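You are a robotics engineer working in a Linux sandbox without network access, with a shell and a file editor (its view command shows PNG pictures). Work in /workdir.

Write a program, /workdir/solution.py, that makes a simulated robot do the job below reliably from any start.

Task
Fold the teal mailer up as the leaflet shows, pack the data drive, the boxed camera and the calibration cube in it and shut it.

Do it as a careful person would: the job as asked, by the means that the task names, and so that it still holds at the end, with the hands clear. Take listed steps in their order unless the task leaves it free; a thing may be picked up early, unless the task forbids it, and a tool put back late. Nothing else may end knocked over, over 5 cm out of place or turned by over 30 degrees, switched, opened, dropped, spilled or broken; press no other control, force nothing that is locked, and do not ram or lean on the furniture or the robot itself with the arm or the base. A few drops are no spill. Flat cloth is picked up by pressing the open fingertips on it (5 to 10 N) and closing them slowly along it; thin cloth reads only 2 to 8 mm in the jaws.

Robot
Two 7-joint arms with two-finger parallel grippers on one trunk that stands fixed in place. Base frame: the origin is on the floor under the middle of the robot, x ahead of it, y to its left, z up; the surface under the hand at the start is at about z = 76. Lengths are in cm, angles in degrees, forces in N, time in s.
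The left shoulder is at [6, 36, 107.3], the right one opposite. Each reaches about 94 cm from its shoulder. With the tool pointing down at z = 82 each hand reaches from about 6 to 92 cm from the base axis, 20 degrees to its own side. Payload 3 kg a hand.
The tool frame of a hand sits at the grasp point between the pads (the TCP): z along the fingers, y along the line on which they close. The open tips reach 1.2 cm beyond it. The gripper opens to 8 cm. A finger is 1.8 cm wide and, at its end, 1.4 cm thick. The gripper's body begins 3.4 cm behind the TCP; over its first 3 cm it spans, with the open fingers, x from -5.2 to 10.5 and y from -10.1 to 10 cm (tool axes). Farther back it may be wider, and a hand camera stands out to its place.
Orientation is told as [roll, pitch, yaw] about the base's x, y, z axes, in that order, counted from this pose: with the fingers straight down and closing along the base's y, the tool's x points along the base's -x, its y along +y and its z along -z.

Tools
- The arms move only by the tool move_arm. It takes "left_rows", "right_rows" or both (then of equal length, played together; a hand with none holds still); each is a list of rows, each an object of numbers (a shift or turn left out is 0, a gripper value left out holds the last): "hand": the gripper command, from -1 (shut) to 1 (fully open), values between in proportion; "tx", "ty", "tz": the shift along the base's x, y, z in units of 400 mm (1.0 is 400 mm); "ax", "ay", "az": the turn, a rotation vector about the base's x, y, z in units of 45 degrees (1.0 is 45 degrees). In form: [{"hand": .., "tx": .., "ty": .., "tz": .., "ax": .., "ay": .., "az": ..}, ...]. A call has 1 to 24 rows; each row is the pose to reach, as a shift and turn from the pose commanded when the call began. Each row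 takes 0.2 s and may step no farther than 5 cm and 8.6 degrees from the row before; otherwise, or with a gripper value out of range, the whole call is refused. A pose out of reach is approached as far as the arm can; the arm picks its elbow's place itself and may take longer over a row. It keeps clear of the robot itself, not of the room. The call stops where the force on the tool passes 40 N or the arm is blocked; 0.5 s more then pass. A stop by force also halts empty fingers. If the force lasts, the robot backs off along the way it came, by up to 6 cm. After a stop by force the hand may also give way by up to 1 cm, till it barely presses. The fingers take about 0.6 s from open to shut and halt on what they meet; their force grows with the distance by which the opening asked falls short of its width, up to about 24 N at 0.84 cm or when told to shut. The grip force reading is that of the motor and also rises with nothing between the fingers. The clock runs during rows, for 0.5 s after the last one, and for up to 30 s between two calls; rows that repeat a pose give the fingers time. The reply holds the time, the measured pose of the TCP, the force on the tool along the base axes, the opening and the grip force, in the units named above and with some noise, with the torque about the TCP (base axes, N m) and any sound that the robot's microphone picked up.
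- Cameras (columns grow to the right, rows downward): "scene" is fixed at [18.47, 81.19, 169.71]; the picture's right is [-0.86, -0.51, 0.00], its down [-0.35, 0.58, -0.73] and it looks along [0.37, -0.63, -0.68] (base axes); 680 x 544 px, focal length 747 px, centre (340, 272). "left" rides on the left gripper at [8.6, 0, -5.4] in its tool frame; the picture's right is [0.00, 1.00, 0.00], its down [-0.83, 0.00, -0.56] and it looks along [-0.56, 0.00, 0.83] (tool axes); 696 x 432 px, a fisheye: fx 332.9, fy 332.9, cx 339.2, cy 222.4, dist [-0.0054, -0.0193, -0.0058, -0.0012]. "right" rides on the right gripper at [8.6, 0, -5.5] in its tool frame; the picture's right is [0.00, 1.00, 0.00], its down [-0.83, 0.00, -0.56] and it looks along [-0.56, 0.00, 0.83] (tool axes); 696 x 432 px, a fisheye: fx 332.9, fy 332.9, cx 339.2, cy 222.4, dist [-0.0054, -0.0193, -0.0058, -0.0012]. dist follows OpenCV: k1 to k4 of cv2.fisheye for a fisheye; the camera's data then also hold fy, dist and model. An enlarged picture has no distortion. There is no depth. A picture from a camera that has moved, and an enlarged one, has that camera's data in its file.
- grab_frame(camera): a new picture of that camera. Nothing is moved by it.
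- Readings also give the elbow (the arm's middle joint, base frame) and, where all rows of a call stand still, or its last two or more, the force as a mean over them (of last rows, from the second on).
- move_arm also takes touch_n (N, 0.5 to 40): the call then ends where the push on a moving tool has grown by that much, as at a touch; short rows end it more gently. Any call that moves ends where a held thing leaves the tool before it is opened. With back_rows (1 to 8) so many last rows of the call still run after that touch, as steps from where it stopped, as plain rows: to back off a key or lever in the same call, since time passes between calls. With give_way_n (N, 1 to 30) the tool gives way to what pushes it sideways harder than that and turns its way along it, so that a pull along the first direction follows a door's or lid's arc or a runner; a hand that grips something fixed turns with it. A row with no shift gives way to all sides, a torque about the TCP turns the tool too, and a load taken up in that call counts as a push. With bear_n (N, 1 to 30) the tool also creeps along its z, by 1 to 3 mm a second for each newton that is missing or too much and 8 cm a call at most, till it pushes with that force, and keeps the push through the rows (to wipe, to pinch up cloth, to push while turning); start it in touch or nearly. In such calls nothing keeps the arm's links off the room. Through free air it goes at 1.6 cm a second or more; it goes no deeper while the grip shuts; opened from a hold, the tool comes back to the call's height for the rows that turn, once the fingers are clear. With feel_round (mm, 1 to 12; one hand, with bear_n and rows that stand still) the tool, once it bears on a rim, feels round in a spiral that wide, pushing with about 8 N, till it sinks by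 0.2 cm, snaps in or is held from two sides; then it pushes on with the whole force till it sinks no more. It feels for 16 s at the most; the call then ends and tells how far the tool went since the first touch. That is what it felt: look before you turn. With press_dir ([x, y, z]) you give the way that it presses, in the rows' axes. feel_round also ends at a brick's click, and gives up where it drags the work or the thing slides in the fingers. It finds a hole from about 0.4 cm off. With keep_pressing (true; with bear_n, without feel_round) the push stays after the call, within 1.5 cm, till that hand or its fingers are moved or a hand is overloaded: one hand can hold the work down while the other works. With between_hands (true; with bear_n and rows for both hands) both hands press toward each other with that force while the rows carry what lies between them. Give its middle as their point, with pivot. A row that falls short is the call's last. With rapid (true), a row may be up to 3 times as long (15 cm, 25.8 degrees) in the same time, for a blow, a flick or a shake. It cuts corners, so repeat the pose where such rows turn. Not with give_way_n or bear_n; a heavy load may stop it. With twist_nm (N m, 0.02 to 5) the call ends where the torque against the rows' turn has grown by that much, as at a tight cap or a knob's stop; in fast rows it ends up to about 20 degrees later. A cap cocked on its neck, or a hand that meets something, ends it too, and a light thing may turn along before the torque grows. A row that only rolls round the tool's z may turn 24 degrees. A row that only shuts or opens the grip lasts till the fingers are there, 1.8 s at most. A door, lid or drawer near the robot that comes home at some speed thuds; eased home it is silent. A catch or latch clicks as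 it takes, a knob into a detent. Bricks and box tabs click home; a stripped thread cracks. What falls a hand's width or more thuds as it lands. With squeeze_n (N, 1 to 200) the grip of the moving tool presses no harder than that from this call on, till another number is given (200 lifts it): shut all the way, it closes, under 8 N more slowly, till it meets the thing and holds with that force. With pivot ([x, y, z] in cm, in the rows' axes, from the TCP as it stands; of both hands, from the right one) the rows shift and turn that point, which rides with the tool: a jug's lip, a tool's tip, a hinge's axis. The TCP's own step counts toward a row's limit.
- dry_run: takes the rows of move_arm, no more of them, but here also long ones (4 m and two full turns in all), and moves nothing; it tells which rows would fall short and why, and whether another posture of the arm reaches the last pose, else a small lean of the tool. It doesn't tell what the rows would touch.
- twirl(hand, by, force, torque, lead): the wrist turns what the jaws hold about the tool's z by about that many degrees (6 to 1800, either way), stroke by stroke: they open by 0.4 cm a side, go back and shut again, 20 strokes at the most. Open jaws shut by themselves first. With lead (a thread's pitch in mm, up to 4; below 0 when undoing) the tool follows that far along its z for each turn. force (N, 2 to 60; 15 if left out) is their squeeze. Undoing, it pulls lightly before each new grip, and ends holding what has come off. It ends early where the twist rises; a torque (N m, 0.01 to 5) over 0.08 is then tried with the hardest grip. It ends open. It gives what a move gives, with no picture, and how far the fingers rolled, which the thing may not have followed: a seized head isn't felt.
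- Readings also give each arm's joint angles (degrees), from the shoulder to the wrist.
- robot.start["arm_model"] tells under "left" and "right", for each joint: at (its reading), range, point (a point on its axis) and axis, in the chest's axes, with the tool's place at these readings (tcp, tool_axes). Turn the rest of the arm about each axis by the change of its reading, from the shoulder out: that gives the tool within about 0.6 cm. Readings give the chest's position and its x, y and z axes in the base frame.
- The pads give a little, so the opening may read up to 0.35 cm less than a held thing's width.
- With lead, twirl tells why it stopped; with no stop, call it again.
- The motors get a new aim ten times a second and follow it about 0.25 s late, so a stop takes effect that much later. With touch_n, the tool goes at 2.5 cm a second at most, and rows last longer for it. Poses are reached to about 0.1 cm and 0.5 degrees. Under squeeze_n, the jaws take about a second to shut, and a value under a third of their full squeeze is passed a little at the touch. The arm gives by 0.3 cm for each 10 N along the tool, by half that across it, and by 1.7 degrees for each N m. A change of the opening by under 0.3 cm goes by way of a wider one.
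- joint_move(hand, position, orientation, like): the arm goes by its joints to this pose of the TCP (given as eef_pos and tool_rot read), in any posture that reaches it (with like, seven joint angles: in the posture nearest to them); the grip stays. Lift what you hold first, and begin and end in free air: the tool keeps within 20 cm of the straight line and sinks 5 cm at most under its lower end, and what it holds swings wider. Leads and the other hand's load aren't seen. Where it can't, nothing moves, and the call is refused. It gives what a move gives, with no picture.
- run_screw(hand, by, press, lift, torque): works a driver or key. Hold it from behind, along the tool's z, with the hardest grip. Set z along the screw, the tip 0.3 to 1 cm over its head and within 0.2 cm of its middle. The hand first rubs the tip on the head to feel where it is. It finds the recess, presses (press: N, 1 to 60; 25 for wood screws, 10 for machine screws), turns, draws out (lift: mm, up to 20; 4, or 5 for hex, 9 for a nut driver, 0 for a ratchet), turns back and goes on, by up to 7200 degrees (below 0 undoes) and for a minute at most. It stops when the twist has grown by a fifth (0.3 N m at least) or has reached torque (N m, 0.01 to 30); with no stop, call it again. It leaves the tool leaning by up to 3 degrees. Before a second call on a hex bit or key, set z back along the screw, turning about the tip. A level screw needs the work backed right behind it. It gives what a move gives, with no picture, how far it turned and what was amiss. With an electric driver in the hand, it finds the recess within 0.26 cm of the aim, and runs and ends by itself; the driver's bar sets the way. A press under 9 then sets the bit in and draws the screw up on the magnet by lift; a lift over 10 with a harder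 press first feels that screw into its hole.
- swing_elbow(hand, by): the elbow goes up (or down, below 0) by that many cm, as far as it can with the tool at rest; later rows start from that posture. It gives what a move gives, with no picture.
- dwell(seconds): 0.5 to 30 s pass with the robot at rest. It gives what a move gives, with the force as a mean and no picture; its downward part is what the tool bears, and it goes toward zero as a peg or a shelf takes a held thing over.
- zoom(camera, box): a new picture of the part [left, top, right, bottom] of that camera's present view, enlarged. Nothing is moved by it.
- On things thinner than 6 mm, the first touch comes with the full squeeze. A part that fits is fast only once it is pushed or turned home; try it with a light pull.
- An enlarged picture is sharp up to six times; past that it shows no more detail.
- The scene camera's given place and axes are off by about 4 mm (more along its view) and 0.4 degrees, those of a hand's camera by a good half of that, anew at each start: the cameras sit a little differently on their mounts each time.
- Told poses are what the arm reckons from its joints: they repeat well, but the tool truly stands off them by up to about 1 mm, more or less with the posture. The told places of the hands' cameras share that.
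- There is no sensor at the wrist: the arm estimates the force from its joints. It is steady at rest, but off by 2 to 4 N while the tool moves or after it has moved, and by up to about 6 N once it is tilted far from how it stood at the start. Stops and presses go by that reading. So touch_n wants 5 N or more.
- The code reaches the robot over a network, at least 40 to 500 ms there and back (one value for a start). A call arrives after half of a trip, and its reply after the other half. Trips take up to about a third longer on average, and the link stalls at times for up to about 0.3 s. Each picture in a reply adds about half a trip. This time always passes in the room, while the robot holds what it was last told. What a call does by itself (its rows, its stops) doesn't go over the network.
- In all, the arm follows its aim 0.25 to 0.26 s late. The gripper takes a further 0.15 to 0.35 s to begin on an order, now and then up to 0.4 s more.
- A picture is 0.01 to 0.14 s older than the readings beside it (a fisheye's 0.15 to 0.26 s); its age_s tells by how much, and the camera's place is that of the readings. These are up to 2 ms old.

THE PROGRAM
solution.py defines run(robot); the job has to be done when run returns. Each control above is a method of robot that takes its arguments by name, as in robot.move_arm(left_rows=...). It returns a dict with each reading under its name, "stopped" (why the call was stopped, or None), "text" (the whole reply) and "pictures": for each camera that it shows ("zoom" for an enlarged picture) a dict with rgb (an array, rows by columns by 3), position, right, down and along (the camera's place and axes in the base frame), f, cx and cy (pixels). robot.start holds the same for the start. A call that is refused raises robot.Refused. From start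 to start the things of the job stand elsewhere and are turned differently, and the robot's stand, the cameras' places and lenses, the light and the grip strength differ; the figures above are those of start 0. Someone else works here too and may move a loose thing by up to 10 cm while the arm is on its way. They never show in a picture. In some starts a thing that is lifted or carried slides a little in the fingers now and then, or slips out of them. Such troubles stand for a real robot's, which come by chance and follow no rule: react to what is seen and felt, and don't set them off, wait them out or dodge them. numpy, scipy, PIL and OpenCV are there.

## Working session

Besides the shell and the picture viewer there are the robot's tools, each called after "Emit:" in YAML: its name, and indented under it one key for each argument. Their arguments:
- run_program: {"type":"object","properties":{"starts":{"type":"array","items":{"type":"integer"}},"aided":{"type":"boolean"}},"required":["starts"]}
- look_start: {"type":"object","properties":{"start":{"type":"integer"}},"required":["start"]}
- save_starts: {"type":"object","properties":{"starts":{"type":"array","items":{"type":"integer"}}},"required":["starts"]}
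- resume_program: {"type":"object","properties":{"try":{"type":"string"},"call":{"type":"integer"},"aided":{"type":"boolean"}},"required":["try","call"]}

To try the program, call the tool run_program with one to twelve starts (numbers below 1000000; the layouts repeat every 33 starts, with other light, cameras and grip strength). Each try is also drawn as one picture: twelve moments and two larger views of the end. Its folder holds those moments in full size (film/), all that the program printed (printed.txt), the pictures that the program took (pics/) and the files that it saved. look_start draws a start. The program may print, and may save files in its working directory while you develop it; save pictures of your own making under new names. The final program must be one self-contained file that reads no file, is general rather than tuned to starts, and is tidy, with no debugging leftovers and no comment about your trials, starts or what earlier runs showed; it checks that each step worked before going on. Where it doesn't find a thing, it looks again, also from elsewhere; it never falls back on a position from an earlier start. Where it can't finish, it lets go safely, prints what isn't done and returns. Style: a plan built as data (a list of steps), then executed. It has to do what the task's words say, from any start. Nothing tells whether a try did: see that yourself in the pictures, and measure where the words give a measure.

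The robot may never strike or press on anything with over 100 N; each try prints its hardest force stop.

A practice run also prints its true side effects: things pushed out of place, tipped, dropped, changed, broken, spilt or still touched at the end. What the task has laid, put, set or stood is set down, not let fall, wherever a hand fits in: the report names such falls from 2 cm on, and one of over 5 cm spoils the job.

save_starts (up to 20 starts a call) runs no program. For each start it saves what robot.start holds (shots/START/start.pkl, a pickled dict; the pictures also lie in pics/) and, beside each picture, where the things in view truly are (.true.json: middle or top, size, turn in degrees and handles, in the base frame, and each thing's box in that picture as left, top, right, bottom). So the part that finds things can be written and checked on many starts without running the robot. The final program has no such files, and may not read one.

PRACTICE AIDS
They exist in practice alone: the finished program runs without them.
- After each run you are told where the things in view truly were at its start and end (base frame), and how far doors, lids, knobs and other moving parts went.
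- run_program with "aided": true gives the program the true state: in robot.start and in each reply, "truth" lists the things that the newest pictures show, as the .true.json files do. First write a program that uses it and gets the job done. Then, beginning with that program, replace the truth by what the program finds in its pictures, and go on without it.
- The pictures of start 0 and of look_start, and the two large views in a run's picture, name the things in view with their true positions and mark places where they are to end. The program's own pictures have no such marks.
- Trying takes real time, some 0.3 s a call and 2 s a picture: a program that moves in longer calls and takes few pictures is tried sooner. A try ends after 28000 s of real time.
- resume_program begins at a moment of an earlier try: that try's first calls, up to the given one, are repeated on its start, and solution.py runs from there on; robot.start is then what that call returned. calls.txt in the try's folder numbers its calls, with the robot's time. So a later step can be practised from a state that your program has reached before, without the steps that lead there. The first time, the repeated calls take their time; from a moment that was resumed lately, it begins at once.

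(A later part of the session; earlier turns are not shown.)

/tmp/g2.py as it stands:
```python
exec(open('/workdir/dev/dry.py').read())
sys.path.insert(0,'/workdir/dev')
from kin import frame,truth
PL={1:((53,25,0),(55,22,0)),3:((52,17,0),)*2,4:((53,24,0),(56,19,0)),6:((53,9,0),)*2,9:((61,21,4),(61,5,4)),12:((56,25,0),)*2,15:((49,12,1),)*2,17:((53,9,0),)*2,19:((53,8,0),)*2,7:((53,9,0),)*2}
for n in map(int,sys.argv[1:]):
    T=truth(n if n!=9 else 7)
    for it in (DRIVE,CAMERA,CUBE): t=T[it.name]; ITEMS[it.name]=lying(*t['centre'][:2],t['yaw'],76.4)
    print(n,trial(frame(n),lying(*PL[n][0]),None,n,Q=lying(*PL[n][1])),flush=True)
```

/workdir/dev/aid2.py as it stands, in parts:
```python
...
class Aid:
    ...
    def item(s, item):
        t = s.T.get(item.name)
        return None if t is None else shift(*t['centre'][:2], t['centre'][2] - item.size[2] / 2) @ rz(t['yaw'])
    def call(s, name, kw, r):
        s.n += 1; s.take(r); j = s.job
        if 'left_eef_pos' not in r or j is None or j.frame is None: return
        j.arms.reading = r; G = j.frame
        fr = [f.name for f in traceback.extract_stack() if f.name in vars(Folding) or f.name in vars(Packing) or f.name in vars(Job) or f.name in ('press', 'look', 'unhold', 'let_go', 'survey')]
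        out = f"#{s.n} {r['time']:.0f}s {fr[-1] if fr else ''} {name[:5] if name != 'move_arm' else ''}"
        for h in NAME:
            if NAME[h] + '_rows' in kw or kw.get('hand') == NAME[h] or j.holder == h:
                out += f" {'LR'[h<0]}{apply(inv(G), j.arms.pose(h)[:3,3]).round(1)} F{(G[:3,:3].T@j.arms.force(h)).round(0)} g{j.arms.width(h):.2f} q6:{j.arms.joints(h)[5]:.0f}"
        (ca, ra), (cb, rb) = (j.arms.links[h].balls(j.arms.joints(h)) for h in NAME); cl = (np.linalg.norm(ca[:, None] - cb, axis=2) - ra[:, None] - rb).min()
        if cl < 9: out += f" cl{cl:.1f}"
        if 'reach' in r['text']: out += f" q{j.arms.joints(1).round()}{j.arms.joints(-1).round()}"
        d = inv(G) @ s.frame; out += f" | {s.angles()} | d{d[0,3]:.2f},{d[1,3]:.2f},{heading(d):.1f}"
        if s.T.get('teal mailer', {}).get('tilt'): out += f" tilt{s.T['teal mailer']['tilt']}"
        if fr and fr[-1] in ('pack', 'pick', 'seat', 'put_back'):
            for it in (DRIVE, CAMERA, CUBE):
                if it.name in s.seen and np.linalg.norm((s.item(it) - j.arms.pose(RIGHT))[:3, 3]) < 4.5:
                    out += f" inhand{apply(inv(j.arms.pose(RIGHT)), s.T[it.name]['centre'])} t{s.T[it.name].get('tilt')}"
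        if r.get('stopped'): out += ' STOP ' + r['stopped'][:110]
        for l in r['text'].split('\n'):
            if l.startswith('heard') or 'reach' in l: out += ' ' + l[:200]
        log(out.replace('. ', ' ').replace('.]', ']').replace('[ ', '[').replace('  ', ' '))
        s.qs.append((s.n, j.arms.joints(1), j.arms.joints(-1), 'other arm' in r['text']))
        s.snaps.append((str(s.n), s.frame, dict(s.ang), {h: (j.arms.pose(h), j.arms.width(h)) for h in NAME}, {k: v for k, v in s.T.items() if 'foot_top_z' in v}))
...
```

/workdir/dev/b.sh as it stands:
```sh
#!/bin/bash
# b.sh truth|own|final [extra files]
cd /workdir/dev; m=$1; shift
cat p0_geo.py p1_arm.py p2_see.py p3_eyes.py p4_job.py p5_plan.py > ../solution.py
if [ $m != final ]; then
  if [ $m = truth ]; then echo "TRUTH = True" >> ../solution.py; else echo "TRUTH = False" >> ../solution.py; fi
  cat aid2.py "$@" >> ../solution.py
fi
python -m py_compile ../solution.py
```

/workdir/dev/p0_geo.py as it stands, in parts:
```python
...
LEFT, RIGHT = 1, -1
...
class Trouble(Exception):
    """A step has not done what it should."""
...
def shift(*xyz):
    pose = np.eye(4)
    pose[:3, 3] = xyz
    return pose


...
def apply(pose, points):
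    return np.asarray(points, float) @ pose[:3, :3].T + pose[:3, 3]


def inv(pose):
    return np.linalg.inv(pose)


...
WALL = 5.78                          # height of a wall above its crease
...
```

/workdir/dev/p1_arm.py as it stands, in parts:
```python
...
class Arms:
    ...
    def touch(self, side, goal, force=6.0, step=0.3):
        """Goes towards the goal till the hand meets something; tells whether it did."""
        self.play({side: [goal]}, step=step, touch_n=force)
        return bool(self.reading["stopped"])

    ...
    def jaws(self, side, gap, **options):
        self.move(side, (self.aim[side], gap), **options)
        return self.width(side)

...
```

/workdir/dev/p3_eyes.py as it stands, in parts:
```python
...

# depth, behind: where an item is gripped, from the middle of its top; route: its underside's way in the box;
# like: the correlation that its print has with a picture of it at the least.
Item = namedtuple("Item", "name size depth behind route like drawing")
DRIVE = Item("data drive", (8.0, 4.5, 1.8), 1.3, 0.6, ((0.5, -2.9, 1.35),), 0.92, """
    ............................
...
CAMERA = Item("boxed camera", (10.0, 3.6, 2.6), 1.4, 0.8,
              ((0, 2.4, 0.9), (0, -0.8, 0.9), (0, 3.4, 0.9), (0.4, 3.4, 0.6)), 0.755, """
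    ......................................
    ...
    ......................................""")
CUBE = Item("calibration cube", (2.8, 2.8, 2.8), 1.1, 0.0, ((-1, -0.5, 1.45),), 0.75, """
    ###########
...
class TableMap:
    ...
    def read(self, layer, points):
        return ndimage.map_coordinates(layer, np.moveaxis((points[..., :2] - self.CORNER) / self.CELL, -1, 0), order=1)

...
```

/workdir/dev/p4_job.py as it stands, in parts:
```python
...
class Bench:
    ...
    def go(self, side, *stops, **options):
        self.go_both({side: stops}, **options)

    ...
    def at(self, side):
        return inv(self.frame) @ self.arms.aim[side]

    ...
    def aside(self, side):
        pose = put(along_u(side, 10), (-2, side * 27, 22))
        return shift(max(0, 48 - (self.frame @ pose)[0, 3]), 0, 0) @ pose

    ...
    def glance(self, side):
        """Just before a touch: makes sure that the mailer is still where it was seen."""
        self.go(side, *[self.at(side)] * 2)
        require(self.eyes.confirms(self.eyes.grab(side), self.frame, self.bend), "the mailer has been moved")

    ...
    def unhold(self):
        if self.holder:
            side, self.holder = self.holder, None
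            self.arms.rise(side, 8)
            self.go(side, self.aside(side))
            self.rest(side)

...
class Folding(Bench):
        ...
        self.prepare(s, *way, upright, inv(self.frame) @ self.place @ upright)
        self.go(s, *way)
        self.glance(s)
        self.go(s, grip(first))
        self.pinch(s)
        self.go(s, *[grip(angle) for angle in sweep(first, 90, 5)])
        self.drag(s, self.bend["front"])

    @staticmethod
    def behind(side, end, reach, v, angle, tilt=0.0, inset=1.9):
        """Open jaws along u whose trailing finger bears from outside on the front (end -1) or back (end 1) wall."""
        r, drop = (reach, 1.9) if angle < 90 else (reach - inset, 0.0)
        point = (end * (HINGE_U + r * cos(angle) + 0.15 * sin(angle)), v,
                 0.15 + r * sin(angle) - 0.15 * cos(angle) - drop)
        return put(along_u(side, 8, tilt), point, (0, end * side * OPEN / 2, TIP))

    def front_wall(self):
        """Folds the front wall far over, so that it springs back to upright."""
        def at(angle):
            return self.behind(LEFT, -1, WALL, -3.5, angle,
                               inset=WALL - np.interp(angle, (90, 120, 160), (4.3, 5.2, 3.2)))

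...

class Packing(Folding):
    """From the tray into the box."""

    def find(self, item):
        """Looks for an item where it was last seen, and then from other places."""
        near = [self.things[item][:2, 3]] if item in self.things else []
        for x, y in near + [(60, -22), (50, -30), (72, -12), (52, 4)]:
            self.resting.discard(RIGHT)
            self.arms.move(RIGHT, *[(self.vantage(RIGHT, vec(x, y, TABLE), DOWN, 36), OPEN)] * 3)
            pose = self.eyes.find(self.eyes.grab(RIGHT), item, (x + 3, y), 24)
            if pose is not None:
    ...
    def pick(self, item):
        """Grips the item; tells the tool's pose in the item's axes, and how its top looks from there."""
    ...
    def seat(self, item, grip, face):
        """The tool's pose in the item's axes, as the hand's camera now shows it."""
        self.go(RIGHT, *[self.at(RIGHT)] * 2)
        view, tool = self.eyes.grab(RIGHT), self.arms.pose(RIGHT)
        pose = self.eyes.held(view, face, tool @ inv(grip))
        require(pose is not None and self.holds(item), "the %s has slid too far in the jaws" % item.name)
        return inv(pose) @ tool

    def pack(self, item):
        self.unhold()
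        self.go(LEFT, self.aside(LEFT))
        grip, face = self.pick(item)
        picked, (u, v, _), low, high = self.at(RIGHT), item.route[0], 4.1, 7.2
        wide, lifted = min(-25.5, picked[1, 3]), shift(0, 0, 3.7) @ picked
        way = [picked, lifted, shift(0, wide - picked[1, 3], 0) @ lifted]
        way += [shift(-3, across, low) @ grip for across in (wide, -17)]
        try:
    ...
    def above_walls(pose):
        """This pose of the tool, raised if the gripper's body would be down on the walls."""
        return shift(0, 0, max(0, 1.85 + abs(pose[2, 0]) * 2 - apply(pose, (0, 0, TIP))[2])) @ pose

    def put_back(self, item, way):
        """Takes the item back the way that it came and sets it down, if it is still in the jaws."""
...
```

```bash
cd /workdir/dev; python - <<'EOF'
import re
s=open('p3_eyes.py').read()
s=s.replace('''# depth, behind: where an item is gripped, from the middle of its top; route: its underside's way in the box;
# like: the correlation that its print has with a picture of it at the least.
Item = namedtuple("Item", "name size depth behind route like drawing")
DRIVE = Item("data drive", (8.0, 4.5, 1.8), 1.3, 0.6, ((0.5, -2.9, 1.35),), 0.92, """''','''# depth, behind: where the fingertips grip an item, from the middle of its top; route: its underside's way in the box,
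# on which the camera nudges the drive aside; leeway: how far to shift that way if it is blocked;
# like: the correlation that its print has with a picture of it at the least.
Item = namedtuple("Item", "name size depth behind route leeway like drawing")
DRIVE = Item("data drive", (8.0, 4.5, 1.8), 1.3, 0.6, ((0.5, -2.9, 1.35),), (0.4, 0.3, 0), 0.92, """''')
s=s.replace('''((0, 2.4, 0.9), (0, -0.8, 0.9), (0, 3.4, 0.9), (0.4, 3.4, 0.6)), 0.755''','''((0, 2.4, 1.3), (0, -0.9, 1.3), (0, 3.4, 1.3), (0.4, 3.4, 0.6)), (0.4, 0, 0), 0.755''')
s=s.replace('''((-1, -0.5, 1.45),), 0.75,''','''((-1, -0.5, 1.45),), (0, 0.6, 0), 0.75,''')
open('p3_eyes.py','w').write(s)

s=open('p4_job.py').read()
old=s[s.index("    def pack(self, item):"):s.index("    @staticmethod\n    def above_walls")]
new='''    def lower(self, item, grip, face):
        """Lowers the item into the box, a little to one side if it is blocked; tells the rest of the tool's way."""
        for side in (0, -1, 1):
            grip = self.seat(item, grip, face)
            route = [shift(*np.multiply(item.leeway, side)) @ self.above_walls(shift(*point) @ grip)
                     for point in ((*item.route[0][:2], OVER_WALL), *item.route)]
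            self.go(RIGHT, route[0])
            if not self.arms.touch(RIGHT, self.frame @ route[1], 10, 0.5):
                return route[2:]
            if side == 1 and apply(self.at(RIGHT) @ inv(grip), (0, 0, item.size[2]))[2] < WALL - 0.4:
                return []                   # it rests on another item and is still clear of the lid
            self.go(RIGHT, route[0], step=2)
        raise Trouble("the %s does not go into the box" % item.name)

    def pack(self, item):
        """Carries the item low to the box's side, lifts it over the wall and sets it down inside."""
        self.unhold()
        self.go(LEFT, self.aside(LEFT))
        grip, face = self.pick(item)
        picked = self.at(RIGHT)
        wide, lifted = min(-25.5, picked[1, 3]), shift(0, 0, 3.7) @ picked
        way = [picked, lifted, shift(0, wide - picked[1, 3], 0) @ lifted]
        way += [shift(-3, across, 4.1) @ grip for across in (wide, -17)]
        try:
            self.go(RIGHT, lifted, step=2)
            self.go(RIGHT, *way[2:], step=3)
            grip = self.seat(item, grip, face)
            way += [shift(u, v, OVER_WALL) @ grip for u, v in ((-3, -14), (-2, item.route[0][1]))]
            self.go(RIGHT, *way[-2:], step=3)
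            self.glance(LEFT)
            rest = self.lower(item, grip, face)
        except Trouble:
            self.put_back(item, way)
            raise
        for stop in rest:
            self.go(RIGHT, stop, step=0.6)
        self.arms.jaws(RIGHT, item.size[1] + 0.6)
        self.things[item], down = self.frame @ shift(*item.route[-1]), self.at(RIGHT)
        self.go(RIGHT, shift(0, 0, 6) @ down, shift(-3, 0, 8) @ down, step=2)
        self.go(RIGHT, shift(-8, -4, 22) @ grip)

'''
s=s.replace(old,new)
s=s.replace('''class Packing(Folding):
    """From the tray into the box."""
''','''OVER_WALL = 7.2         # the height of an item's underside as it crosses the wall


class Packing(Folding):
    """From the tray into the box."""
''')
open('p4_job.py','w').write(s)
EOF
sed -i "s/'pack', 'pick', 'seat', 'put_back'/'pack', 'pick', 'seat', 'put_back', 'lower'/" aid2.py
./b.sh own && OMP_NUM_THREADS=1 python g2.py 17 12; grep -n "pick\|pack" ../runs/065_start17/log.txt | grep -c reach; grep -n "reach" ../runs/065_*/log.txt | cut -c1-60,150-420
```

```text
17 (59,5,18)(53,9,0)(53,9,0) 1.0s sLr:arm0.6 sRl:arm0.6 pcr:trunk0.6 pkr:miss1.3
12 (67,30,4)(55,23,0)(55,23,0) 1.0s tipr:,sp0.4 sLr:arm0.6 sRl:arm0.6
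0
../runs/065_start3/log.txt:31:#36 77s tip_base L[14.5 5  1.7 62 -91][21 64 51 70 -81 52 18] | F=3 B=58 | d2.87,-0.13,0.3 tilt58 right hand out of reach, approached as far as the arm can: row 13 (row 13: the arm would meet the other arm; short by 0.6 cm and 0.0 degrees)
```

Emit:
run_program:
  starts: [36,49,52,45,42,48,34,39]
  aided: true

```text
start 36: the program ran to its end; ended at 828 s after 369 calls; force stops 0; side effects: none; picture: runs/066_start36/film.png
truly, at the start (base frame, cm): teal mailer middle [58.6, 30.6, 76.1], turned -113.0 degrees; data drive middle [60.8, -16.6, 77.3], turned -29.0 degrees; teal mailer inside top [59.0, 30.4, 76.3], turned -113.0 degrees; boxed camera middle [64.0, -9.8, 77.7], turned -22.0 degrees; calibration cube middle [57.9, -22.9, 77.8], turned -13.0 degrees; teal mailer front wall middle [50.8, 33.9, 76.1], turned to 0.0 degrees (shut 90.0, open 0.0); teal mailer right front ear middle [46.3, 23.3, 76.1], turned to -0.0 degrees (shut 90.0, open 0.0); teal mailer right outer wall middle [53.7, 19.3, 76.1], turned to -0.0 degrees (shut 90.0, open 0.0); post tray middle [60.8, -16.6, 76.6], turned -25.0 degrees; teal mailer left front ear middle [55.4, 44.4, 76.1], turned to -0.0 degrees (shut 90.0, open 0.0); teal mailer right wall top middle [52.5, 16.3, 76.1], turned to 0.0 degrees (shut 90.0, open 0.0); teal mailer right inner wall middle [51.2, 13.4, 76.1], turned to 0.0 degrees (shut 90.0, open 0.0); teal mailer back wall middle [66.5, 27.2, 76.1], turned to -0.0 degrees (shut 90.0, open 0.0); teal mailer left outer wall middle [63.4, 41.8, 76.1], turned to -0.0 degrees (shut 90.0, open 0.0); teal mailer right back ear middle [61.8, 16.7, 76.1], turned to 0.0 degrees (shut 90.0, open 0.0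); teal mailer left wall top middle [64.7, 44.8, 76.1], turned to 0.0 degrees (shut 90.0, open 0.0)
truly, at the end (base frame, cm): teal mailer right wall top middle [52.3, 6.7, 82.0], turned to 82.8 degrees (shut 90.0, open 0.0); teal mailer left wall top middle [52.6, 24.7, 82.0], turned to 83.0 degrees (shut 90.0, open 0.0); teal mailer lid middle [52.5, 15.7, 81.7], turned to 91.0 degrees (shut 90.0, open 0.0); teal mailer right lid wing middle [52.4, 7.6, 79.6], turned to 91.0 degrees (shut 90.0, open 0.0); teal mailer left lid wing middle [52.6, 23.9, 79.6], turned to 91.9 degrees (shut 90.0, open 0.0); teal mailer right inner wall middle [52.3, 7.1, 79.2], turned to 96.5 degrees (shut 90.0, open 0.0); teal mailer right outer wall middle [52.3, 6.4, 79.1], turned to 89.6 degrees (shut 90.0, open 0.0); teal mailer left inner wall middle [52.6, 24.4, 79.2], turned to 96.2 degrees (shut 90.0, open 0.0); teal mailer left outer wall middle [52.6, 25.1, 79.1], turned to 89.6 degrees (shut 90.0, open 0.0); teal mailer back wall middle [58.0, 15.7, 79.1], turned to 91.3 degrees (shut 90.0, open 0.0); teal mailer front wall middle [46.7, 15.8, 79.0], turned to 88.4 degrees (shut 90.0, open 0.0); post tray middle [60.8, -16.6, 76.6], turned -25.0 degrees
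truly, parts that move: teal mailer front wall turns from 90 (shut) to 0 (open) degrees: 0 at the start, -1.7 to 144.9 on the way, 88.4 at the end; teal mailer right front ear turns from 90 (shut) to 0 (open) degrees: -0 at the start, -19 to 160.8 on the way, 89.5 at the end; teal mailer right outer wall turns from 90 (shut) to 0 (open) degrees: -0 at the start, -0 to 90.5 on the way, 89.6 at the end; teal mailer left front ear turns from 90 (shut) to 0 (open) degrees: -0 at the start, -19 to 160.4 on the way, 89.8 at the end; teal mailer right wall top turns from 90 (shut) to 0 (open) degrees: 0 at the start, -0.4 to 82.8 on the way, 82.8 at the end; teal mailer right inner wall turns from 90 (shut) to 0 (open) degrees: 0 at the start, 0 to 101.8 on the way, 96.5 at the end; teal mailer back wall turns from 90 (shut) to 0 (open) degrees: -0 at the start, -0 to 147.7 on the way, 91.3 at the end; teal mailer left outer wall turns from 90 (shut) to 0 (open) degrees: -0 at the start, -0.6 to 90.6 on the way, 89.6 at the end
The mailer is folded, packed and shut.

start 49: the program ran to its end; ended at 835 s after 366 calls; force stops 0; side effects: none; picture: runs/066_start49/film.png
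truly, at the start (base frame, cm): teal mailer middle [59.6, 7.4, 76.1], turned -98.0 degrees; data drive middle [61.7, -27.6, 77.3], turned 85.0 degrees; teal mailer inside top [60.0, 7.4, 76.3], turned -98.0 degrees; boxed camera middle [54.2, -27.4, 77.7], turned 92.0 degrees; calibration cube middle [68.7, -27.8, 77.8], turned 101.0 degrees; teal mailer front wall middle [51.1, 8.6, 76.1], turned to 0.0 degrees (shut 90.0, open 0.0); post tray middle [61.7, -27.6, 76.6], turned 89.0 degrees; teal mailer left front ear middle [52.8, 19.9, 76.1], turned to -0.0 degrees (shut 90.0, open 0.0); teal mailer left outer wall middle [61.2, 19.6, 76.1], turned to -0.0 degrees (shut 90.0, open 0.0); teal mailer right front ear middle [49.7, -2.8, 76.1], turned to -0.0 degrees (shut 90.0, open 0.0); teal mailer left wall top middle [61.6, 22.8, 76.1], turned to 0.0 degrees (shut 90.0, open 0.0); teal mailer left inner wall middle [62.1, 25.9, 76.1], turned to 0.0 degrees (shut 90.0, open 0.0); teal mailer back wall middle [68.1, 6.3, 76.1], turned to -0.0 degrees (shut 90.0, open 0.0); teal mailer right outer wall middle [58.0, -4.7, 76.1], turned to -0.0 degrees (shut 90.0, open 0.0); toy eggplant middle [82.2, -34.7, 77.6], turned -81.0 degrees; teal mailer left back ear middle [69.4, 17.7, 76.1], turned to 0.0 degrees (shut 90.0, open 0.0)
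truly, at the end (base frame, cm): teal mailer right wall top middle [53.2, -0.3, 82.0], turned to 82.5 degrees (shut 90.0, open 0.0); teal mailer left wall top middle [54.1, 17.7, 82.0], turned to 81.3 degrees (shut 90.0, open 0.0); teal mailer lid middle [53.7, 8.7, 81.8], turned to 90.7 degrees (shut 90.0, open 0.0); teal mailer right lid wing middle [53.3, 0.6, 79.6], turned to 90.6 degrees (shut 90.0, open 0.0); teal mailer left lid wing middle [54.1, 16.9, 79.6], turned to 91.0 degrees (shut 90.0, open 0.0); teal mailer right inner wall middle [53.3, 0.1, 79.2], turned to 96.7 degrees (shut 90.0, open 0.0); teal mailer right outer wall middle [53.2, -0.6, 79.1], turned to 89.6 degrees (shut 90.0, open 0.0); teal mailer left inner wall middle [54.1, 17.4, 79.2], turned to 97.9 degrees (shut 90.0, open 0.0); teal mailer left outer wall middle [54.1, 18.1, 79.1], turned to 89.6 degrees (shut 90.0, open 0.0); teal mailer back wall middle [59.3, 8.5, 79.1], turned to 91.3 degrees (shut 90.0, open 0.0); teal mailer tuck flap middle [48.3, 9.0, 79.0], turned to 88.8 degrees (shut 90.0, open 0.0); teal mailer front wall middle [47.9, 9.0, 79.0], turned to 87.8 degrees (shut 90.0, open 0.0)
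truly, parts that move: teal mailer front wall turns from 90 (shut) to 0 (open) degrees: 0 at the start, 0 to 147.1 on the way, 87.8 at the end; teal mailer left front ear turns from 90 (shut) to 0 (open) degrees: -0 at the start, -25 to 158.8 on the way, 89.5 at the end; teal mailer left outer wall turns from 90 (shut) to 0 (open) degrees: -0 at the start, -0 to 90.6 on the way, 89.6 at the end; teal mailer right front ear turns from 90 (shut) to 0 (open) degrees: -0 at the start, -25 to 159.1 on the way, 89.5 at the end; teal mailer left wall top turns from 90 (shut) to 0 (open) degrees: 0 at the start, -0.4 to 81.3 on the way, 81.3 at the end; teal mailer left inner wall turns from 90 (shut) to 0 (open) degrees: 0 at the start, 0 to 108.3 on the way, 97.9 at the end; teal mailer back wall turns from 90 (shut) to 0 (open) degrees: -0 at the start, -0 to 145.4 on the way, 91.3 at the end; teal mailer right outer wall turns from 90 (shut) to 0 (open) degrees: -0 at the start, -0 to 90.5 on the way, 89.6 at the end
The mailer is folded, packed and shut.

start 52: the program ran to its end; ended at 749 s after 347 calls; force stops 0; side effects: none; picture: runs/066_start52/film.png
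truly, at the start (base frame, cm): teal mailer middle [51.5, 9.3, 76.1], turned -121.0 degrees; data drive middle [53.1, -32.0, 77.3], turned 22.0 degrees; teal mailer inside top [51.9, 9.1, 76.3], turned -121.0 degrees; boxed camera middle [49.8, -25.3, 77.7], turned 29.0 degrees; calibration cube middle [56.2, -38.3, 77.8], turned 38.0 degrees; post tray middle [53.1, -32.0, 76.6], turned 26.0 degrees; toy eggplant middle [72.2, -39.7, 77.6], turned -81.0 degrees; teal mailer right front ear middle [38.5, 3.7, 76.1], turned to -0.0 degrees (shut 90.0, open 0.0); teal mailer right outer wall middle [45.3, -1.2, 76.1], turned to -0.0 degrees (shut 90.0, open 0.0); teal mailer front wall middle [44.2, 13.7, 76.1], turned to 0.0 degrees (shut 90.0, open 0.0); teal mailer right wall top middle [43.7, -4.0, 76.1], turned to 0.0 degrees (shut 90.0, open 0.0); teal mailer right inner wall middle [42.1, -6.7, 76.1], turned to 0.0 degrees (shut 90.0, open 0.0); toy carrot middle [78.6, -47.9, 78.0], turned -20.0 degrees; teal mailer right back ear middle [53.0, -4.8, 76.1], turned to 0.0 degrees (shut 90.0, open 0.0); teal mailer back wall middle [58.9, 5.0, 76.1], turned to -0.0 degrees (shut 90.0, open 0.0); toy lemon middle [78.4, -57.8, 78.5], turned -10.0 degrees
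truly, at the end (base frame, cm): teal mailer left wall top middle [51.6, 17.9, 82.0], turned to 86.3 degrees (shut 90.0, open 0.0); teal mailer right wall top middle [51.5, -0.1, 82.0], turned to 87.3 degrees (shut 90.0, open 0.0); teal mailer lid middle [51.6, 8.9, 81.7], turned to 90.8 degrees (shut 90.0, open 0.0); teal mailer left lid wing middle [51.6, 17.0, 79.6], turned to 91.8 degrees (shut 90.0, open 0.0); teal mailer right lid wing middle [51.5, 0.7, 79.6], turned to 91.1 degrees (shut 90.0, open 0.0); teal mailer left inner wall middle [51.6, 17.5, 79.1], turned to 93.0 degrees (shut 90.0, open 0.0); teal mailer left outer wall middle [51.6, 18.2, 79.1], turned to 89.5 degrees (shut 90.0, open 0.0); teal mailer right inner wall middle [51.5, 0.2, 79.1], turned to 92.0 degrees (shut 90.0, open 0.0); teal mailer right outer wall middle [51.5, -0.5, 79.1], turned to 89.5 degrees (shut 90.0, open 0.0); teal mailer left front ear middle [48.3, 17.9, 79.0], turned to 89.6 degrees (shut 90.0, open 0.0); teal mailer back wall middle [57.1, 8.8, 79.1], turned to 91.3 degrees (shut 90.0, open 0.0); teal mailer tuck flap middle [46.1, 8.9, 79.0], turned to 88.7 degrees (shut 90.0, open 0.0); teal mailer front wall middle [45.8, 8.9, 79.0], turned to 88.0 degrees (shut 90.0, open 0.0)
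truly, parts that move: teal mailer right front ear turns from 90 (shut) to 0 (open) degrees: -0 at the start, -21.5 to 161.9 on the way, 89.5 at the end; teal mailer right outer wall turns from 90 (shut) to 0 (open) degrees: -0 at the start, -0.5 to 90.5 on the way, 89.5 at the end; teal mailer front wall turns from 90 (shut) to 0 (open) degrees: 0 at the start, -0.3 to 145.9 on the way, 88 at the end; teal mailer right wall top turns from 90 (shut) to 0 (open) degrees: 0 at the start, -0.4 to 87.5 on the way, 87.3 at the end; teal mailer right inner wall turns from 90 (shut) to 0 (open) degrees: 0 at the start, 0 to 106.3 on the way, 92 at the end; teal mailer right back ear turns from 90 (shut) to 0 (open) degrees: 0 at the start, -27.8 to 152.6 on the way, 89.5 at the end; teal mailer back wall turns from 90 (shut) to 0 (open) degrees: -0 at the start, -0 to 148 on the way, 91.3 at the end; teal mailer right lid wing turns from 90 (shut) to 0 (open) degrees: 0 at the start, 0 to 158.8 on the way, 91.1 at the end
The mailer is folded, packed and shut.

start 45: the program ran to its end; ended at 560 s after 277 calls; force stops 0; side effects: none; picture: runs/066_start45/film.png
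truly, at the start (base frame, cm): teal mailer middle [66.5, 30.2, 76.1], turned -86.0 degrees; data drive middle [76.9, -2.7, 77.3], turned 85.0 degrees; teal mailer inside top [66.9, 30.2, 76.3], turned -86.0 degrees; boxed camera middle [69.4, -2.7, 77.7], turned 92.0 degrees; calibration cube middle [83.9, -2.8, 77.8], turned 101.0 degrees; post tray middle [76.9, -2.7, 76.6], turned 89.0 degrees; toy eggplant middle [87.2, -19.7, 77.6], turned -81.0 degrees; teal mailer front wall middle [58.0, 29.6, 76.1], turned to 0.0 degrees (shut 90.0, open 0.0); teal mailer right front ear middle [59.0, 18.1, 76.1], turned to -0.0 degrees (shut 90.0, open 0.0); teal mailer left front ear middle [57.3, 41.0, 76.1], turned to -0.0 degrees (shut 90.0, open 0.0); toy carrot middle [93.6, -27.9, 78.0], turned -20.0 degrees; teal mailer right outer wall middle [67.4, 18.0, 76.1], turned to -0.0 degrees (shut 90.0, open 0.0); teal mailer left outer wall middle [65.6, 42.4, 76.1], turned to -0.0 degrees (shut 90.0, open 0.0); teal mailer right inner wall middle [67.9, 11.6, 76.1], turned to 0.0 degrees (shut 90.0, open 0.0); teal mailer right wall top middle [67.6, 14.7, 76.1], turned to 0.0 degrees (shut 90.0, open 0.0); teal mailer left wall top middle [65.4, 45.6, 76.1], turned to 0.0 degrees (shut 90.0, open 0.0)
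truly, at the end (base frame, cm): teal mailer middle [55.5, 17.0, 76.1], turned -106.0 degrees; data drive middle [76.9, -2.7, 77.3], turned 85.0 degrees; teal mailer inside top [55.9, 16.9, 76.3], turned -106.0 degrees; boxed camera middle [69.4, -2.7, 77.7], turned 92.0 degrees; calibration cube middle [83.9, -2.8, 77.8], turned 101.0 degrees; teal mailer tuck flap middle [59.4, 15.9, 95.3], turned to 0.7 degrees (shut 90.0, open 0.0); teal mailer right lid wing middle [57.7, 5.6, 87.4], turned to 1.1 degrees (shut 90.0, open 0.0); teal mailer left lid wing middle [63.4, 25.5, 87.5], turned to -0.4 degrees (shut 90.0, open 0.0); teal mailer lid middle [60.6, 15.5, 87.4], turned to 13.3 degrees (shut 90.0, open 0.0); teal mailer left wall top middle [58.0, 25.6, 82.0], turned to 84.5 degrees (shut 90.0, open 0.0); teal mailer right back ear middle [56.4, 7.4, 79.1], turned to 90.0 degrees (shut 90.0, open 0.0); teal mailer left inner wall middle [57.9, 25.3, 79.2], turned to 94.7 degrees (shut 90.0, open 0.0); teal mailer left outer wall middle [58.1, 26.0, 79.1], turned to 89.5 degrees (shut 90.0, open 0.0); teal mailer right front ear middle [50.0, 9.3, 79.0], turned to 93.7 degrees (shut 90.0, open 0.0); teal mailer back wall middle [61.2, 15.4, 79.1], turned to 85.6 degrees (shut 90.0, open 0.0); teal mailer front wall middle [50.0, 18.5, 79.0], turned to 88.4 degrees (shut 90.0, open 0.0)
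truly, parts that move: teal mailer front wall turns from 90 (shut) to 0 (open) degrees: 0 at the start, 0 to 143.8 on the way, 88.4 at the end; teal mailer right front ear turns from 90 (shut) to 0 (open) degrees: -0 at the start, -16.3 to 161.3 on the way, 93.7 at the end; teal mailer left front ear turns from 90 (shut) to 0 (open) degrees: -0 at the start, -16.3 to 160.9 on the way, 89.5 at the end; teal mailer right outer wall turns from 90 (shut) to 0 (open) degrees: -0 at the start, -0 to 18.8 on the way, 5.4 at the end; teal mailer left outer wall turns from 90 (shut) to 0 (open) degrees: -0 at the start, -0.2 to 90.6 on the way, 89.5 at the end; teal mailer right inner wall turns from 90 (shut) to 0 (open) degrees: 0 at the start, 0 to 0.6 on the way, 0.4 at the end; teal mailer right wall top turns from 90 (shut) to 0 (open) degrees: 0 at the start, -0.4 to 1.2 on the way, 1 at the end; teal mailer left wall top turns from 90 (shut) to 0 (open) degrees: 0 at the start, -0.5 to 85.2 on the way, 84.5 at the end
fold the left side wall over and lock it: the mailer has been moved
fold the left side wall over and lock it: the mailer has been moved
fold the right side wall over and lock it: the mailer has been moved
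fold the right side wall over and lock it: the mailer has been moved
fold the right side wall over and lock it: the mailer has been moved
fold the right side wall over and lock it: the mailer has been moved
Not done: fold the right side wall over and lock it; set the box handy for packing; pack the data drive; pack the boxed camera; pack the calibration cube; fold the left wing in; fold the right wing in; bend the tuck; shut the lid

start 42: the program ran to its end; ended at 922 s after 398 calls; force stops 0; side effects: none; picture: runs/066_start42/film.png
truly, at the start (base frame, cm): teal mailer middle [63.6, 14.8, 76.1], turned -85.0 degrees; data drive middle [71.8, -26.9, 77.3], turned -18.0 degrees; teal mailer inside top [64.0, 14.8, 76.3], turned -85.0 degrees; boxed camera middle [73.6, -19.6, 77.7], turned -11.0 degrees; calibration cube middle [70.1, -33.7, 77.8], turned -2.0 degrees; post tray middle [71.8, -26.9, 76.6], turned -14.0 degrees; teal mailer front wall middle [55.1, 14.1, 76.1], turned to -0.0 degrees (shut 90.0, open 0.0); teal mailer left front ear middle [54.2, 25.6, 76.1], turned to -0.0 degrees (shut 90.0, open 0.0); teal mailer left outer wall middle [62.6, 27.0, 76.1], turned to -0.0 degrees (shut 90.0, open 0.0); teal mailer left wall top middle [62.3, 30.2, 76.1], turned to 0.0 degrees (shut 90.0, open 0.0); teal mailer back wall middle [72.1, 15.5, 76.1], turned to -0.0 degrees (shut 90.0, open 0.0); teal mailer left back ear middle [71.0, 26.9, 76.1], turned to 0.0 degrees (shut 90.0, open 0.0); teal mailer right front ear middle [56.1, 2.7, 76.1], turned to -0.0 degrees (shut 90.0, open 0.0); teal mailer left inner wall middle [62.0, 33.4, 76.1], turned to 0.0 degrees (shut 90.0, open 0.0); teal mailer right outer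 wall middle [64.6, 2.6, 76.1], turned to -0.0 degrees (shut 90.0, open 0.0); teal mailer right wall top middle [64.8, -0.6, 76.1], turned to 0.0 degrees (shut 90.0, open 0.0)
truly, at the end (base frame, cm): teal mailer right wall top middle [60.0, -0.3, 82.0], turned to 80.6 degrees (shut 90.0, open 0.0); teal mailer left wall top middle [59.9, 17.7, 82.0], turned to 81.3 degrees (shut 90.0, open 0.0); teal mailer lid middle [60.0, 8.7, 81.8], turned to 90.5 degrees (shut 90.0, open 0.0); teal mailer right lid wing middle [60.0, 0.6, 79.6], turned to 91.3 degrees (shut 90.0, open 0.0); teal mailer left lid wing middle [59.9, 17.0, 79.6], turned to 89.0 degrees (shut 90.0, open 0.0); teal mailer right inner wall middle [60.0, 0.1, 79.2], turned to 98.6 degrees (shut 90.0, open 0.0); teal mailer left inner wall middle [59.9, 17.4, 79.2], turned to 97.9 degrees (shut 90.0, open 0.0); teal mailer right outer wall middle [60.0, -0.6, 79.1], turned to 89.6 degrees (shut 90.0, open 0.0); teal mailer left outer wall middle [59.9, 18.1, 79.1], turned to 89.6 degrees (shut 90.0, open 0.0); teal mailer back wall middle [65.5, 8.7, 79.1], turned to 91.3 degrees (shut 90.0, open 0.0); teal mailer tuck flap middle [54.6, 8.7, 79.1], turned to 89.1 degrees (shut 90.0, open 0.0); teal mailer front wall middle [54.2, 8.7, 79.0], turned to 88.6 degrees (shut 90.0, open 0.0)
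truly, parts that move: teal mailer front wall turns from 90 (shut) to 0 (open) degrees: -0 at the start, -0.3 to 144.7 on the way, 88.6 at the end; teal mailer left front ear turns from 90 (shut) to 0 (open) degrees: -0 at the start, -18.5 to 159.4 on the way, 89.9 at the end; teal mailer left outer wall turns from 90 (shut) to 0 (open) degrees: -0 at the start, -0.4 to 90.5 on the way, 89.6 at the end; teal mailer left wall top turns from 90 (shut) to 0 (open) degrees: 0 at the start, -0.4 to 82.7 on the way, 81.3 at the end; teal mailer back wall turns from 90 (shut) to 0 (open) degrees: -0 at the start, -0 to 147.2 on the way, 91.3 at the end; teal mailer left back ear turns from 90 (shut) to 0 (open) degrees: 0 at the start, -12.3 to 159.5 on the way, 90 at the end; teal mailer right front ear turns from 90 (shut) to 0 (open) degrees: -0 at the start, -18.5 to 161.8 on the way, 89.5 at the end; teal mailer left inner wall turns from 90 (shut) to 0 (open) degrees: 0 at the start, 0 to 111.2 on the way, 97.9 at the end
fold the left side wall over and lock it: stopped in row 1 (left hand): the held thing left the tool; the commanded pose is now the measured one
The mailer is folded, packed and shut.

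start 48: the program ran to its end; ended at 816 s after 367 calls; force stops 1, the hardest at 40 N; side effects: none; picture: runs/066_start48/film.png
truly, at the start (base frame, cm): teal mailer middle [48.9, 12.0, 76.1], turned -89.0 degrees; data drive middle [53.2, -29.1, 77.3], turned 45.0 degrees; teal mailer inside top [49.3, 12.1, 76.3], turned -89.0 degrees; boxed camera middle [47.6, -24.2, 77.7], turned 52.0 degrees; calibration cube middle [58.4, -33.8, 77.8], turned 61.0 degrees; teal mailer left back ear middle [57.1, 23.7, 76.1], turned to 0.0 degrees (shut 90.0, open 0.0); teal mailer back wall middle [57.5, 12.2, 76.1], turned to -0.0 degrees (shut 90.0, open 0.0); teal mailer left outer wall middle [48.6, 24.3, 76.1], turned to -0.0 degrees (shut 90.0, open 0.0); teal mailer left wall top middle [48.6, 27.5, 76.1], turned to 0.0 degrees (shut 90.0, open 0.0); teal mailer left lid wing middle [65.7, 22.7, 76.1], turned to 0.0 degrees (shut 90.0, open 0.0); teal mailer lid middle [65.9, 12.4, 76.1], turned to -0.0 degrees (shut 90.0, open 0.0); teal mailer left inner wall middle [48.5, 30.7, 76.1], turned to 0.0 degrees (shut 90.0, open 0.0); teal mailer left front ear middle [40.2, 23.3, 76.1], turned to -0.0 degrees (shut 90.0, open 0.0); teal mailer front wall middle [40.4, 11.9, 76.1], turned to 0.0 degrees (shut 90.0, open 0.0); teal mailer right back ear middle [57.6, 0.8, 76.1], turned to 0.0 degrees (shut 90.0, open 0.0); post tray middle [53.2, -29.1, 76.6], turned 49.0 degrees
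truly, at the end (base frame, cm): teal mailer right wall top middle [49.6, -2.0, 82.0], turned to 83.8 degrees (shut 90.0, open 0.0); teal mailer left wall top middle [49.7, 16.0, 82.0], turned to 82.7 degrees (shut 90.0, open 0.0); teal mailer lid middle [49.7, 7.0, 81.7], turned to 91.1 degrees (shut 90.0, open 0.0); teal mailer right lid wing middle [49.6, -1.2, 79.6], turned to 91.1 degrees (shut 90.0, open 0.0); teal mailer left lid wing middle [49.7, 15.1, 79.6], turned to 91.6 degrees (shut 90.0, open 0.0); teal mailer right inner wall middle [49.6, -1.7, 79.2], turned to 95.4 degrees (shut 90.0, open 0.0); teal mailer left inner wall middle [49.7, 15.6, 79.2], turned to 96.5 degrees (shut 90.0, open 0.0); teal mailer right outer wall middle [49.5, -2.4, 79.1], turned to 89.5 degrees (shut 90.0, open 0.0); teal mailer left outer wall middle [49.7, 16.3, 79.1], turned to 89.6 degrees (shut 90.0, open 0.0); teal mailer back wall middle [55.2, 6.9, 79.1], turned to 91.3 degrees (shut 90.0, open 0.0); teal mailer tuck flap middle [44.2, 7.0, 78.9], turned to 88.4 degrees (shut 90.0, open 0.0); teal mailer front wall middle [43.9, 7.0, 79.0], turned to 87.9 degrees (shut 90.0, open 0.0)
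truly, parts that move: teal mailer left back ear turns from 90 (shut) to 0 (open) degrees: 0 at the start, -13.3 to 158.1 on the way, 89.5 at the end; teal mailer back wall turns from 90 (shut) to 0 (open) degrees: -0 at the start, -0 to 148.1 on the way, 91.3 at the end; teal mailer left outer wall turns from 90 (shut) to 0 (open) degrees: -0 at the start, -0 to 90.6 on the way, 89.6 at the end; teal mailer left wall top turns from 90 (shut) to 0 (open) degrees: 0 at the start, -0.4 to 82.8 on the way, 82.7 at the end; teal mailer left lid wing turns from 90 (shut) to 0 (open) degrees: 0 at the start, 0 to 159.1 on the way, 91.6 at the end; teal mailer lid turns from 90 (shut) to 0 (open) degrees: -0 at the start, -2.5 to 91.1 on the way, 91.1 at the end; teal mailer left inner wall turns from 90 (shut) to 0 (open) degrees: 0 at the start, 0 to 109.3 on the way, 96.5 at the end; teal mailer left front ear turns from 90 (shut) to 0 (open) degrees: -0 at the start, -15.9 to 161.8 on the way, 89.5 at the end
fold the left side wall over and lock it: stopped in row 1 (right hand): the force on the tool passed its limit at 40 N (the readings are from after the stop); the commanded pose is now the measured one
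The mailer is folded, packed and shut.

start 34: the program ran to its end; ended at 784 s after 423 calls; force stops 0; side effects: none; picture: runs/066_start34/film.png
truly, at the start (base frame, cm): teal mailer middle [46.5, 27.2, 76.1], turned -121.0 degrees; data drive middle [60.1, -10.7, 77.3], turned -10.0 degrees; teal mailer inside top [46.8, 27.0, 76.3], turned -121.0 degrees; boxed camera middle [60.8, -3.2, 77.7], turned -2.0 degrees; calibration cube middle [59.4, -17.7, 77.8], turned 7.0 degrees; toy eggplant middle [72.2, -19.7, 77.6], turned -81.0 degrees; post tray middle [60.1, -10.7, 76.6], turned -6.0 degrees; toy carrot middle [78.6, -27.8, 78.0], turned -20.0 degrees; teal mailer left back ear middle [59.6, 32.8, 76.1], turned to 0.0 degrees (shut 90.0, open 0.0); teal mailer left outer wall middle [52.7, 37.8, 76.1], turned to -0.0 degrees (shut 90.0, open 0.0); teal mailer left wall top middle [54.4, 40.5, 76.1], turned to 0.0 degrees (shut 90.0, open 0.0); teal mailer left inner wall middle [56.0, 43.3, 76.1], turned to 0.0 degrees (shut 90.0, open 0.0); toy lemon middle [78.5, -37.8, 78.5], turned -10.0 degrees; teal mailer left lid wing middle [66.4, 27.4, 76.1], turned to 0.0 degrees (shut 90.0, open 0.0); teal mailer back wall middle [53.9, 22.9, 76.1], turned to -0.0 degrees (shut 90.0, open 0.0); teal mailer left front ear middle [45.1, 41.4, 76.1], turned to -0.0 degrees (shut 90.0, open 0.0)
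truly, at the end (base frame, cm): teal mailer right wall top middle [52.9, 11.8, 82.0], turned to 83.5 degrees (shut 90.0, open 0.0); teal mailer left wall top middle [52.7, 29.8, 82.0], turned to 83.1 degrees (shut 90.0, open 0.0); teal mailer lid middle [52.8, 20.8, 81.7], turned to 91.1 degrees (shut 90.0, open 0.0); teal mailer right lid wing middle [52.9, 12.6, 79.6], turned to 90.6 degrees (shut 90.0, open 0.0); teal mailer left lid wing middle [52.7, 29.0, 79.6], turned to 91.2 degrees (shut 90.0, open 0.0); teal mailer right inner wall middle [52.9, 12.2, 79.2], turned to 95.8 degrees (shut 90.0, open 0.0); teal mailer right outer wall middle [52.9, 11.5, 79.1], turned to 89.6 degrees (shut 90.0, open 0.0); teal mailer left inner wall middle [52.7, 29.5, 79.2], turned to 96.1 degrees (shut 90.0, open 0.0); teal mailer left outer wall middle [52.7, 30.2, 79.1], turned to 89.6 degrees (shut 90.0, open 0.0); teal mailer back wall middle [58.4, 20.9, 79.1], turned to 91.3 degrees (shut 90.0, open 0.0); teal mailer front wall middle [47.1, 20.7, 79.0], turned to 88.6 degrees (shut 90.0, open 0.0); teal mailer tuck flap middle [47.4, 20.7, 78.9], turned to 88.5 degrees (shut 90.0, open 0.0); post tray middle [60.1, -10.7, 76.6], turned -6.0 degrees
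truly, parts that move: teal mailer left back ear turns from 90 (shut) to 0 (open) degrees: 0 at the start, -14.4 to 158.4 on the way, 89.5 at the end; teal mailer left outer wall turns from 90 (shut) to 0 (open) degrees: -0 at the start, -0 to 90.6 on the way, 89.6 at the end; teal mailer left wall top turns from 90 (shut) to 0 (open) degrees: 0 at the start, -0.4 to 83.1 on the way, 83.1 at the end; teal mailer left inner wall turns from 90 (shut) to 0 (open) degrees: 0 at the start, 0 to 110.9 on the way, 96.1 at the end; teal mailer left lid wing turns from 90 (shut) to 0 (open) degrees: 0 at the start, 0 to 158.6 on the way, 91.2 at the end; teal mailer back wall turns from 90 (shut) to 0 (open) degrees: -0 at the start, -0 to 148.7 on the way, 91.3 at the end; teal mailer left front ear turns from 90 (shut) to 0 (open) degrees: -0 at the start, -12.8 to 162.3 on the way, 89.9 at the end; teal mailer right outer wall turns from 90 (shut) to 0 (open) degrees: -0 at the start, -0.2 to 90.4 on the way, 89.6 at the end
find the blank: right hand out of reach, approached as far as the arm can: row 1 (row 1: the arm would meet the other arm; short by 3.3 cm and 2.0 degrees)
pack the data drive: stopped in row 9 (right hand): the held thing left the tool; the commanded pose is now the measured one
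The mailer is folded, packed and shut.

start 39: the program ran to its end; ended at 829 s after 400 calls; force stops 1, the hardest at 40 N; side effects: none; picture: runs/066_start39/film.png
truly, at the start (base frame, cm): teal mailer middle [43.4, 12.4, 76.1], turned -85.0 degrees; data drive middle [53.1, -28.2, 77.3], turned 97.0 degrees; teal mailer inside top [43.8, 12.4, 76.3], turned -85.0 degrees; boxed camera middle [45.7, -29.7, 77.7], turned 104.0 degrees; calibration cube middle [59.9, -26.9, 77.8], turned 113.0 degrees; teal mailer back wall middle [52.0, 13.1, 76.1], turned to -0.0 degrees (shut 90.0, open 0.0); teal mailer right back ear middle [52.8, 1.6, 76.1], turned to 0.0 degrees (shut 90.0, open 0.0); teal mailer lid middle [60.3, 13.7, 76.1], turned to -0.0 degrees (shut 90.0, open 0.0); teal mailer right lid wing middle [61.3, 3.5, 76.1], turned to 0.0 degrees (shut 90.0, open 0.0); teal mailer right outer wall middle [44.4, 0.2, 76.1], turned to -0.0 degrees (shut 90.0, open 0.0); teal mailer left back ear middle [50.9, 24.5, 76.1], turned to 0.0 degrees (shut 90.0, open 0.0); teal mailer right wall top middle [44.7, -3.1, 76.1], turned to 0.0 degrees (shut 90.0, open 0.0); teal mailer left lid wing middle [59.6, 24.0, 76.1], turned to 0.0 degrees (shut 90.0, open 0.0); teal mailer front wall middle [35.0, 11.7, 76.1], turned to -0.0 degrees (shut 90.0, open 0.0); teal mailer left outer wall middle [42.5, 24.6, 76.1], turned to -0.0 degrees (shut 90.0, open 0.0); teal mailer tuck flap middle [68.3, 14.4, 76.1], turned to -0.0 degrees (shut 90.0, open 0.0)
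truly, at the end (base frame, cm): teal mailer right wall top middle [52.0, 0.7, 82.0], turned to 83.6 degrees (shut 90.0, open 0.0); teal mailer left wall top middle [51.9, 18.7, 82.0], turned to 84.2 degrees (shut 90.0, open 0.0); teal mailer lid middle [52.0, 9.7, 81.7], turned to 90.9 degrees (shut 90.0, open 0.0); teal mailer right lid wing middle [52.0, 1.5, 79.6], turned to 90.8 degrees (shut 90.0, open 0.0); teal mailer left lid wing middle [51.9, 17.8, 79.6], turned to 91.4 degrees (shut 90.0, open 0.0); teal mailer right inner wall middle [52.0, 1.0, 79.2], turned to 95.6 degrees (shut 90.0, open 0.0); teal mailer right outer wall middle [52.0, 0.3, 79.1], turned to 89.6 degrees (shut 90.0, open 0.0); teal mailer left inner wall middle [51.9, 18.3, 79.2], turned to 95.1 degrees (shut 90.0, open 0.0); teal mailer left outer wall middle [51.9, 19.0, 79.1], turned to 89.6 degrees (shut 90.0, open 0.0); teal mailer back wall middle [57.5, 9.7, 79.1], turned to 91.3 degrees (shut 90.0, open 0.0); teal mailer front wall middle [46.2, 9.6, 79.0], turned to 89.1 degrees (shut 90.0, open 0.0)
truly, parts that move: teal mailer back wall turns from 90 (shut) to 0 (open) degrees: -0 at the start, -0 to 148.2 on the way, 91.3 at the end; teal mailer right back ear turns from 90 (shut) to 0 (open) degrees: 0 at the start, -28 to 152.2 on the way, 89.5 at the end; teal mailer lid turns from 90 (shut) to 0 (open) degrees: -0 at the start, -2 to 90.9 on the way, 90.9 at the end; teal mailer right lid wing turns from 90 (shut) to 0 (open) degrees: 0 at the start, 0 to 158 on the way, 90.8 at the end; teal mailer right outer wall turns from 90 (shut) to 0 (open) degrees: -0 at the start, -0 to 90.6 on the way, 89.6 at the end; teal mailer left back ear turns from 90 (shut) to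 0 (open) degrees: 0 at the start, -13.4 to 160.9 on the way, 90.1 at the end; teal mailer right wall top turns from 90 (shut) to 0 (open) degrees: 0 at the start, -0.5 to 83.6 on the way, 83.6 at the end; teal mailer left lid wing turns from 90 (shut) to 0 (open) degrees: 0 at the start, 0 to 158.7 on the way, 91.4 at the end
stand the back wall up: stopped in row 14 (right hand): the force on the tool passed its limit at 40 N (the readings are from after the stop); the commanded pose is now the measured one
pack the boxed camera: the jaws did not close on the middle of the boxed camera
The mailer is folded, packed and shut.
```

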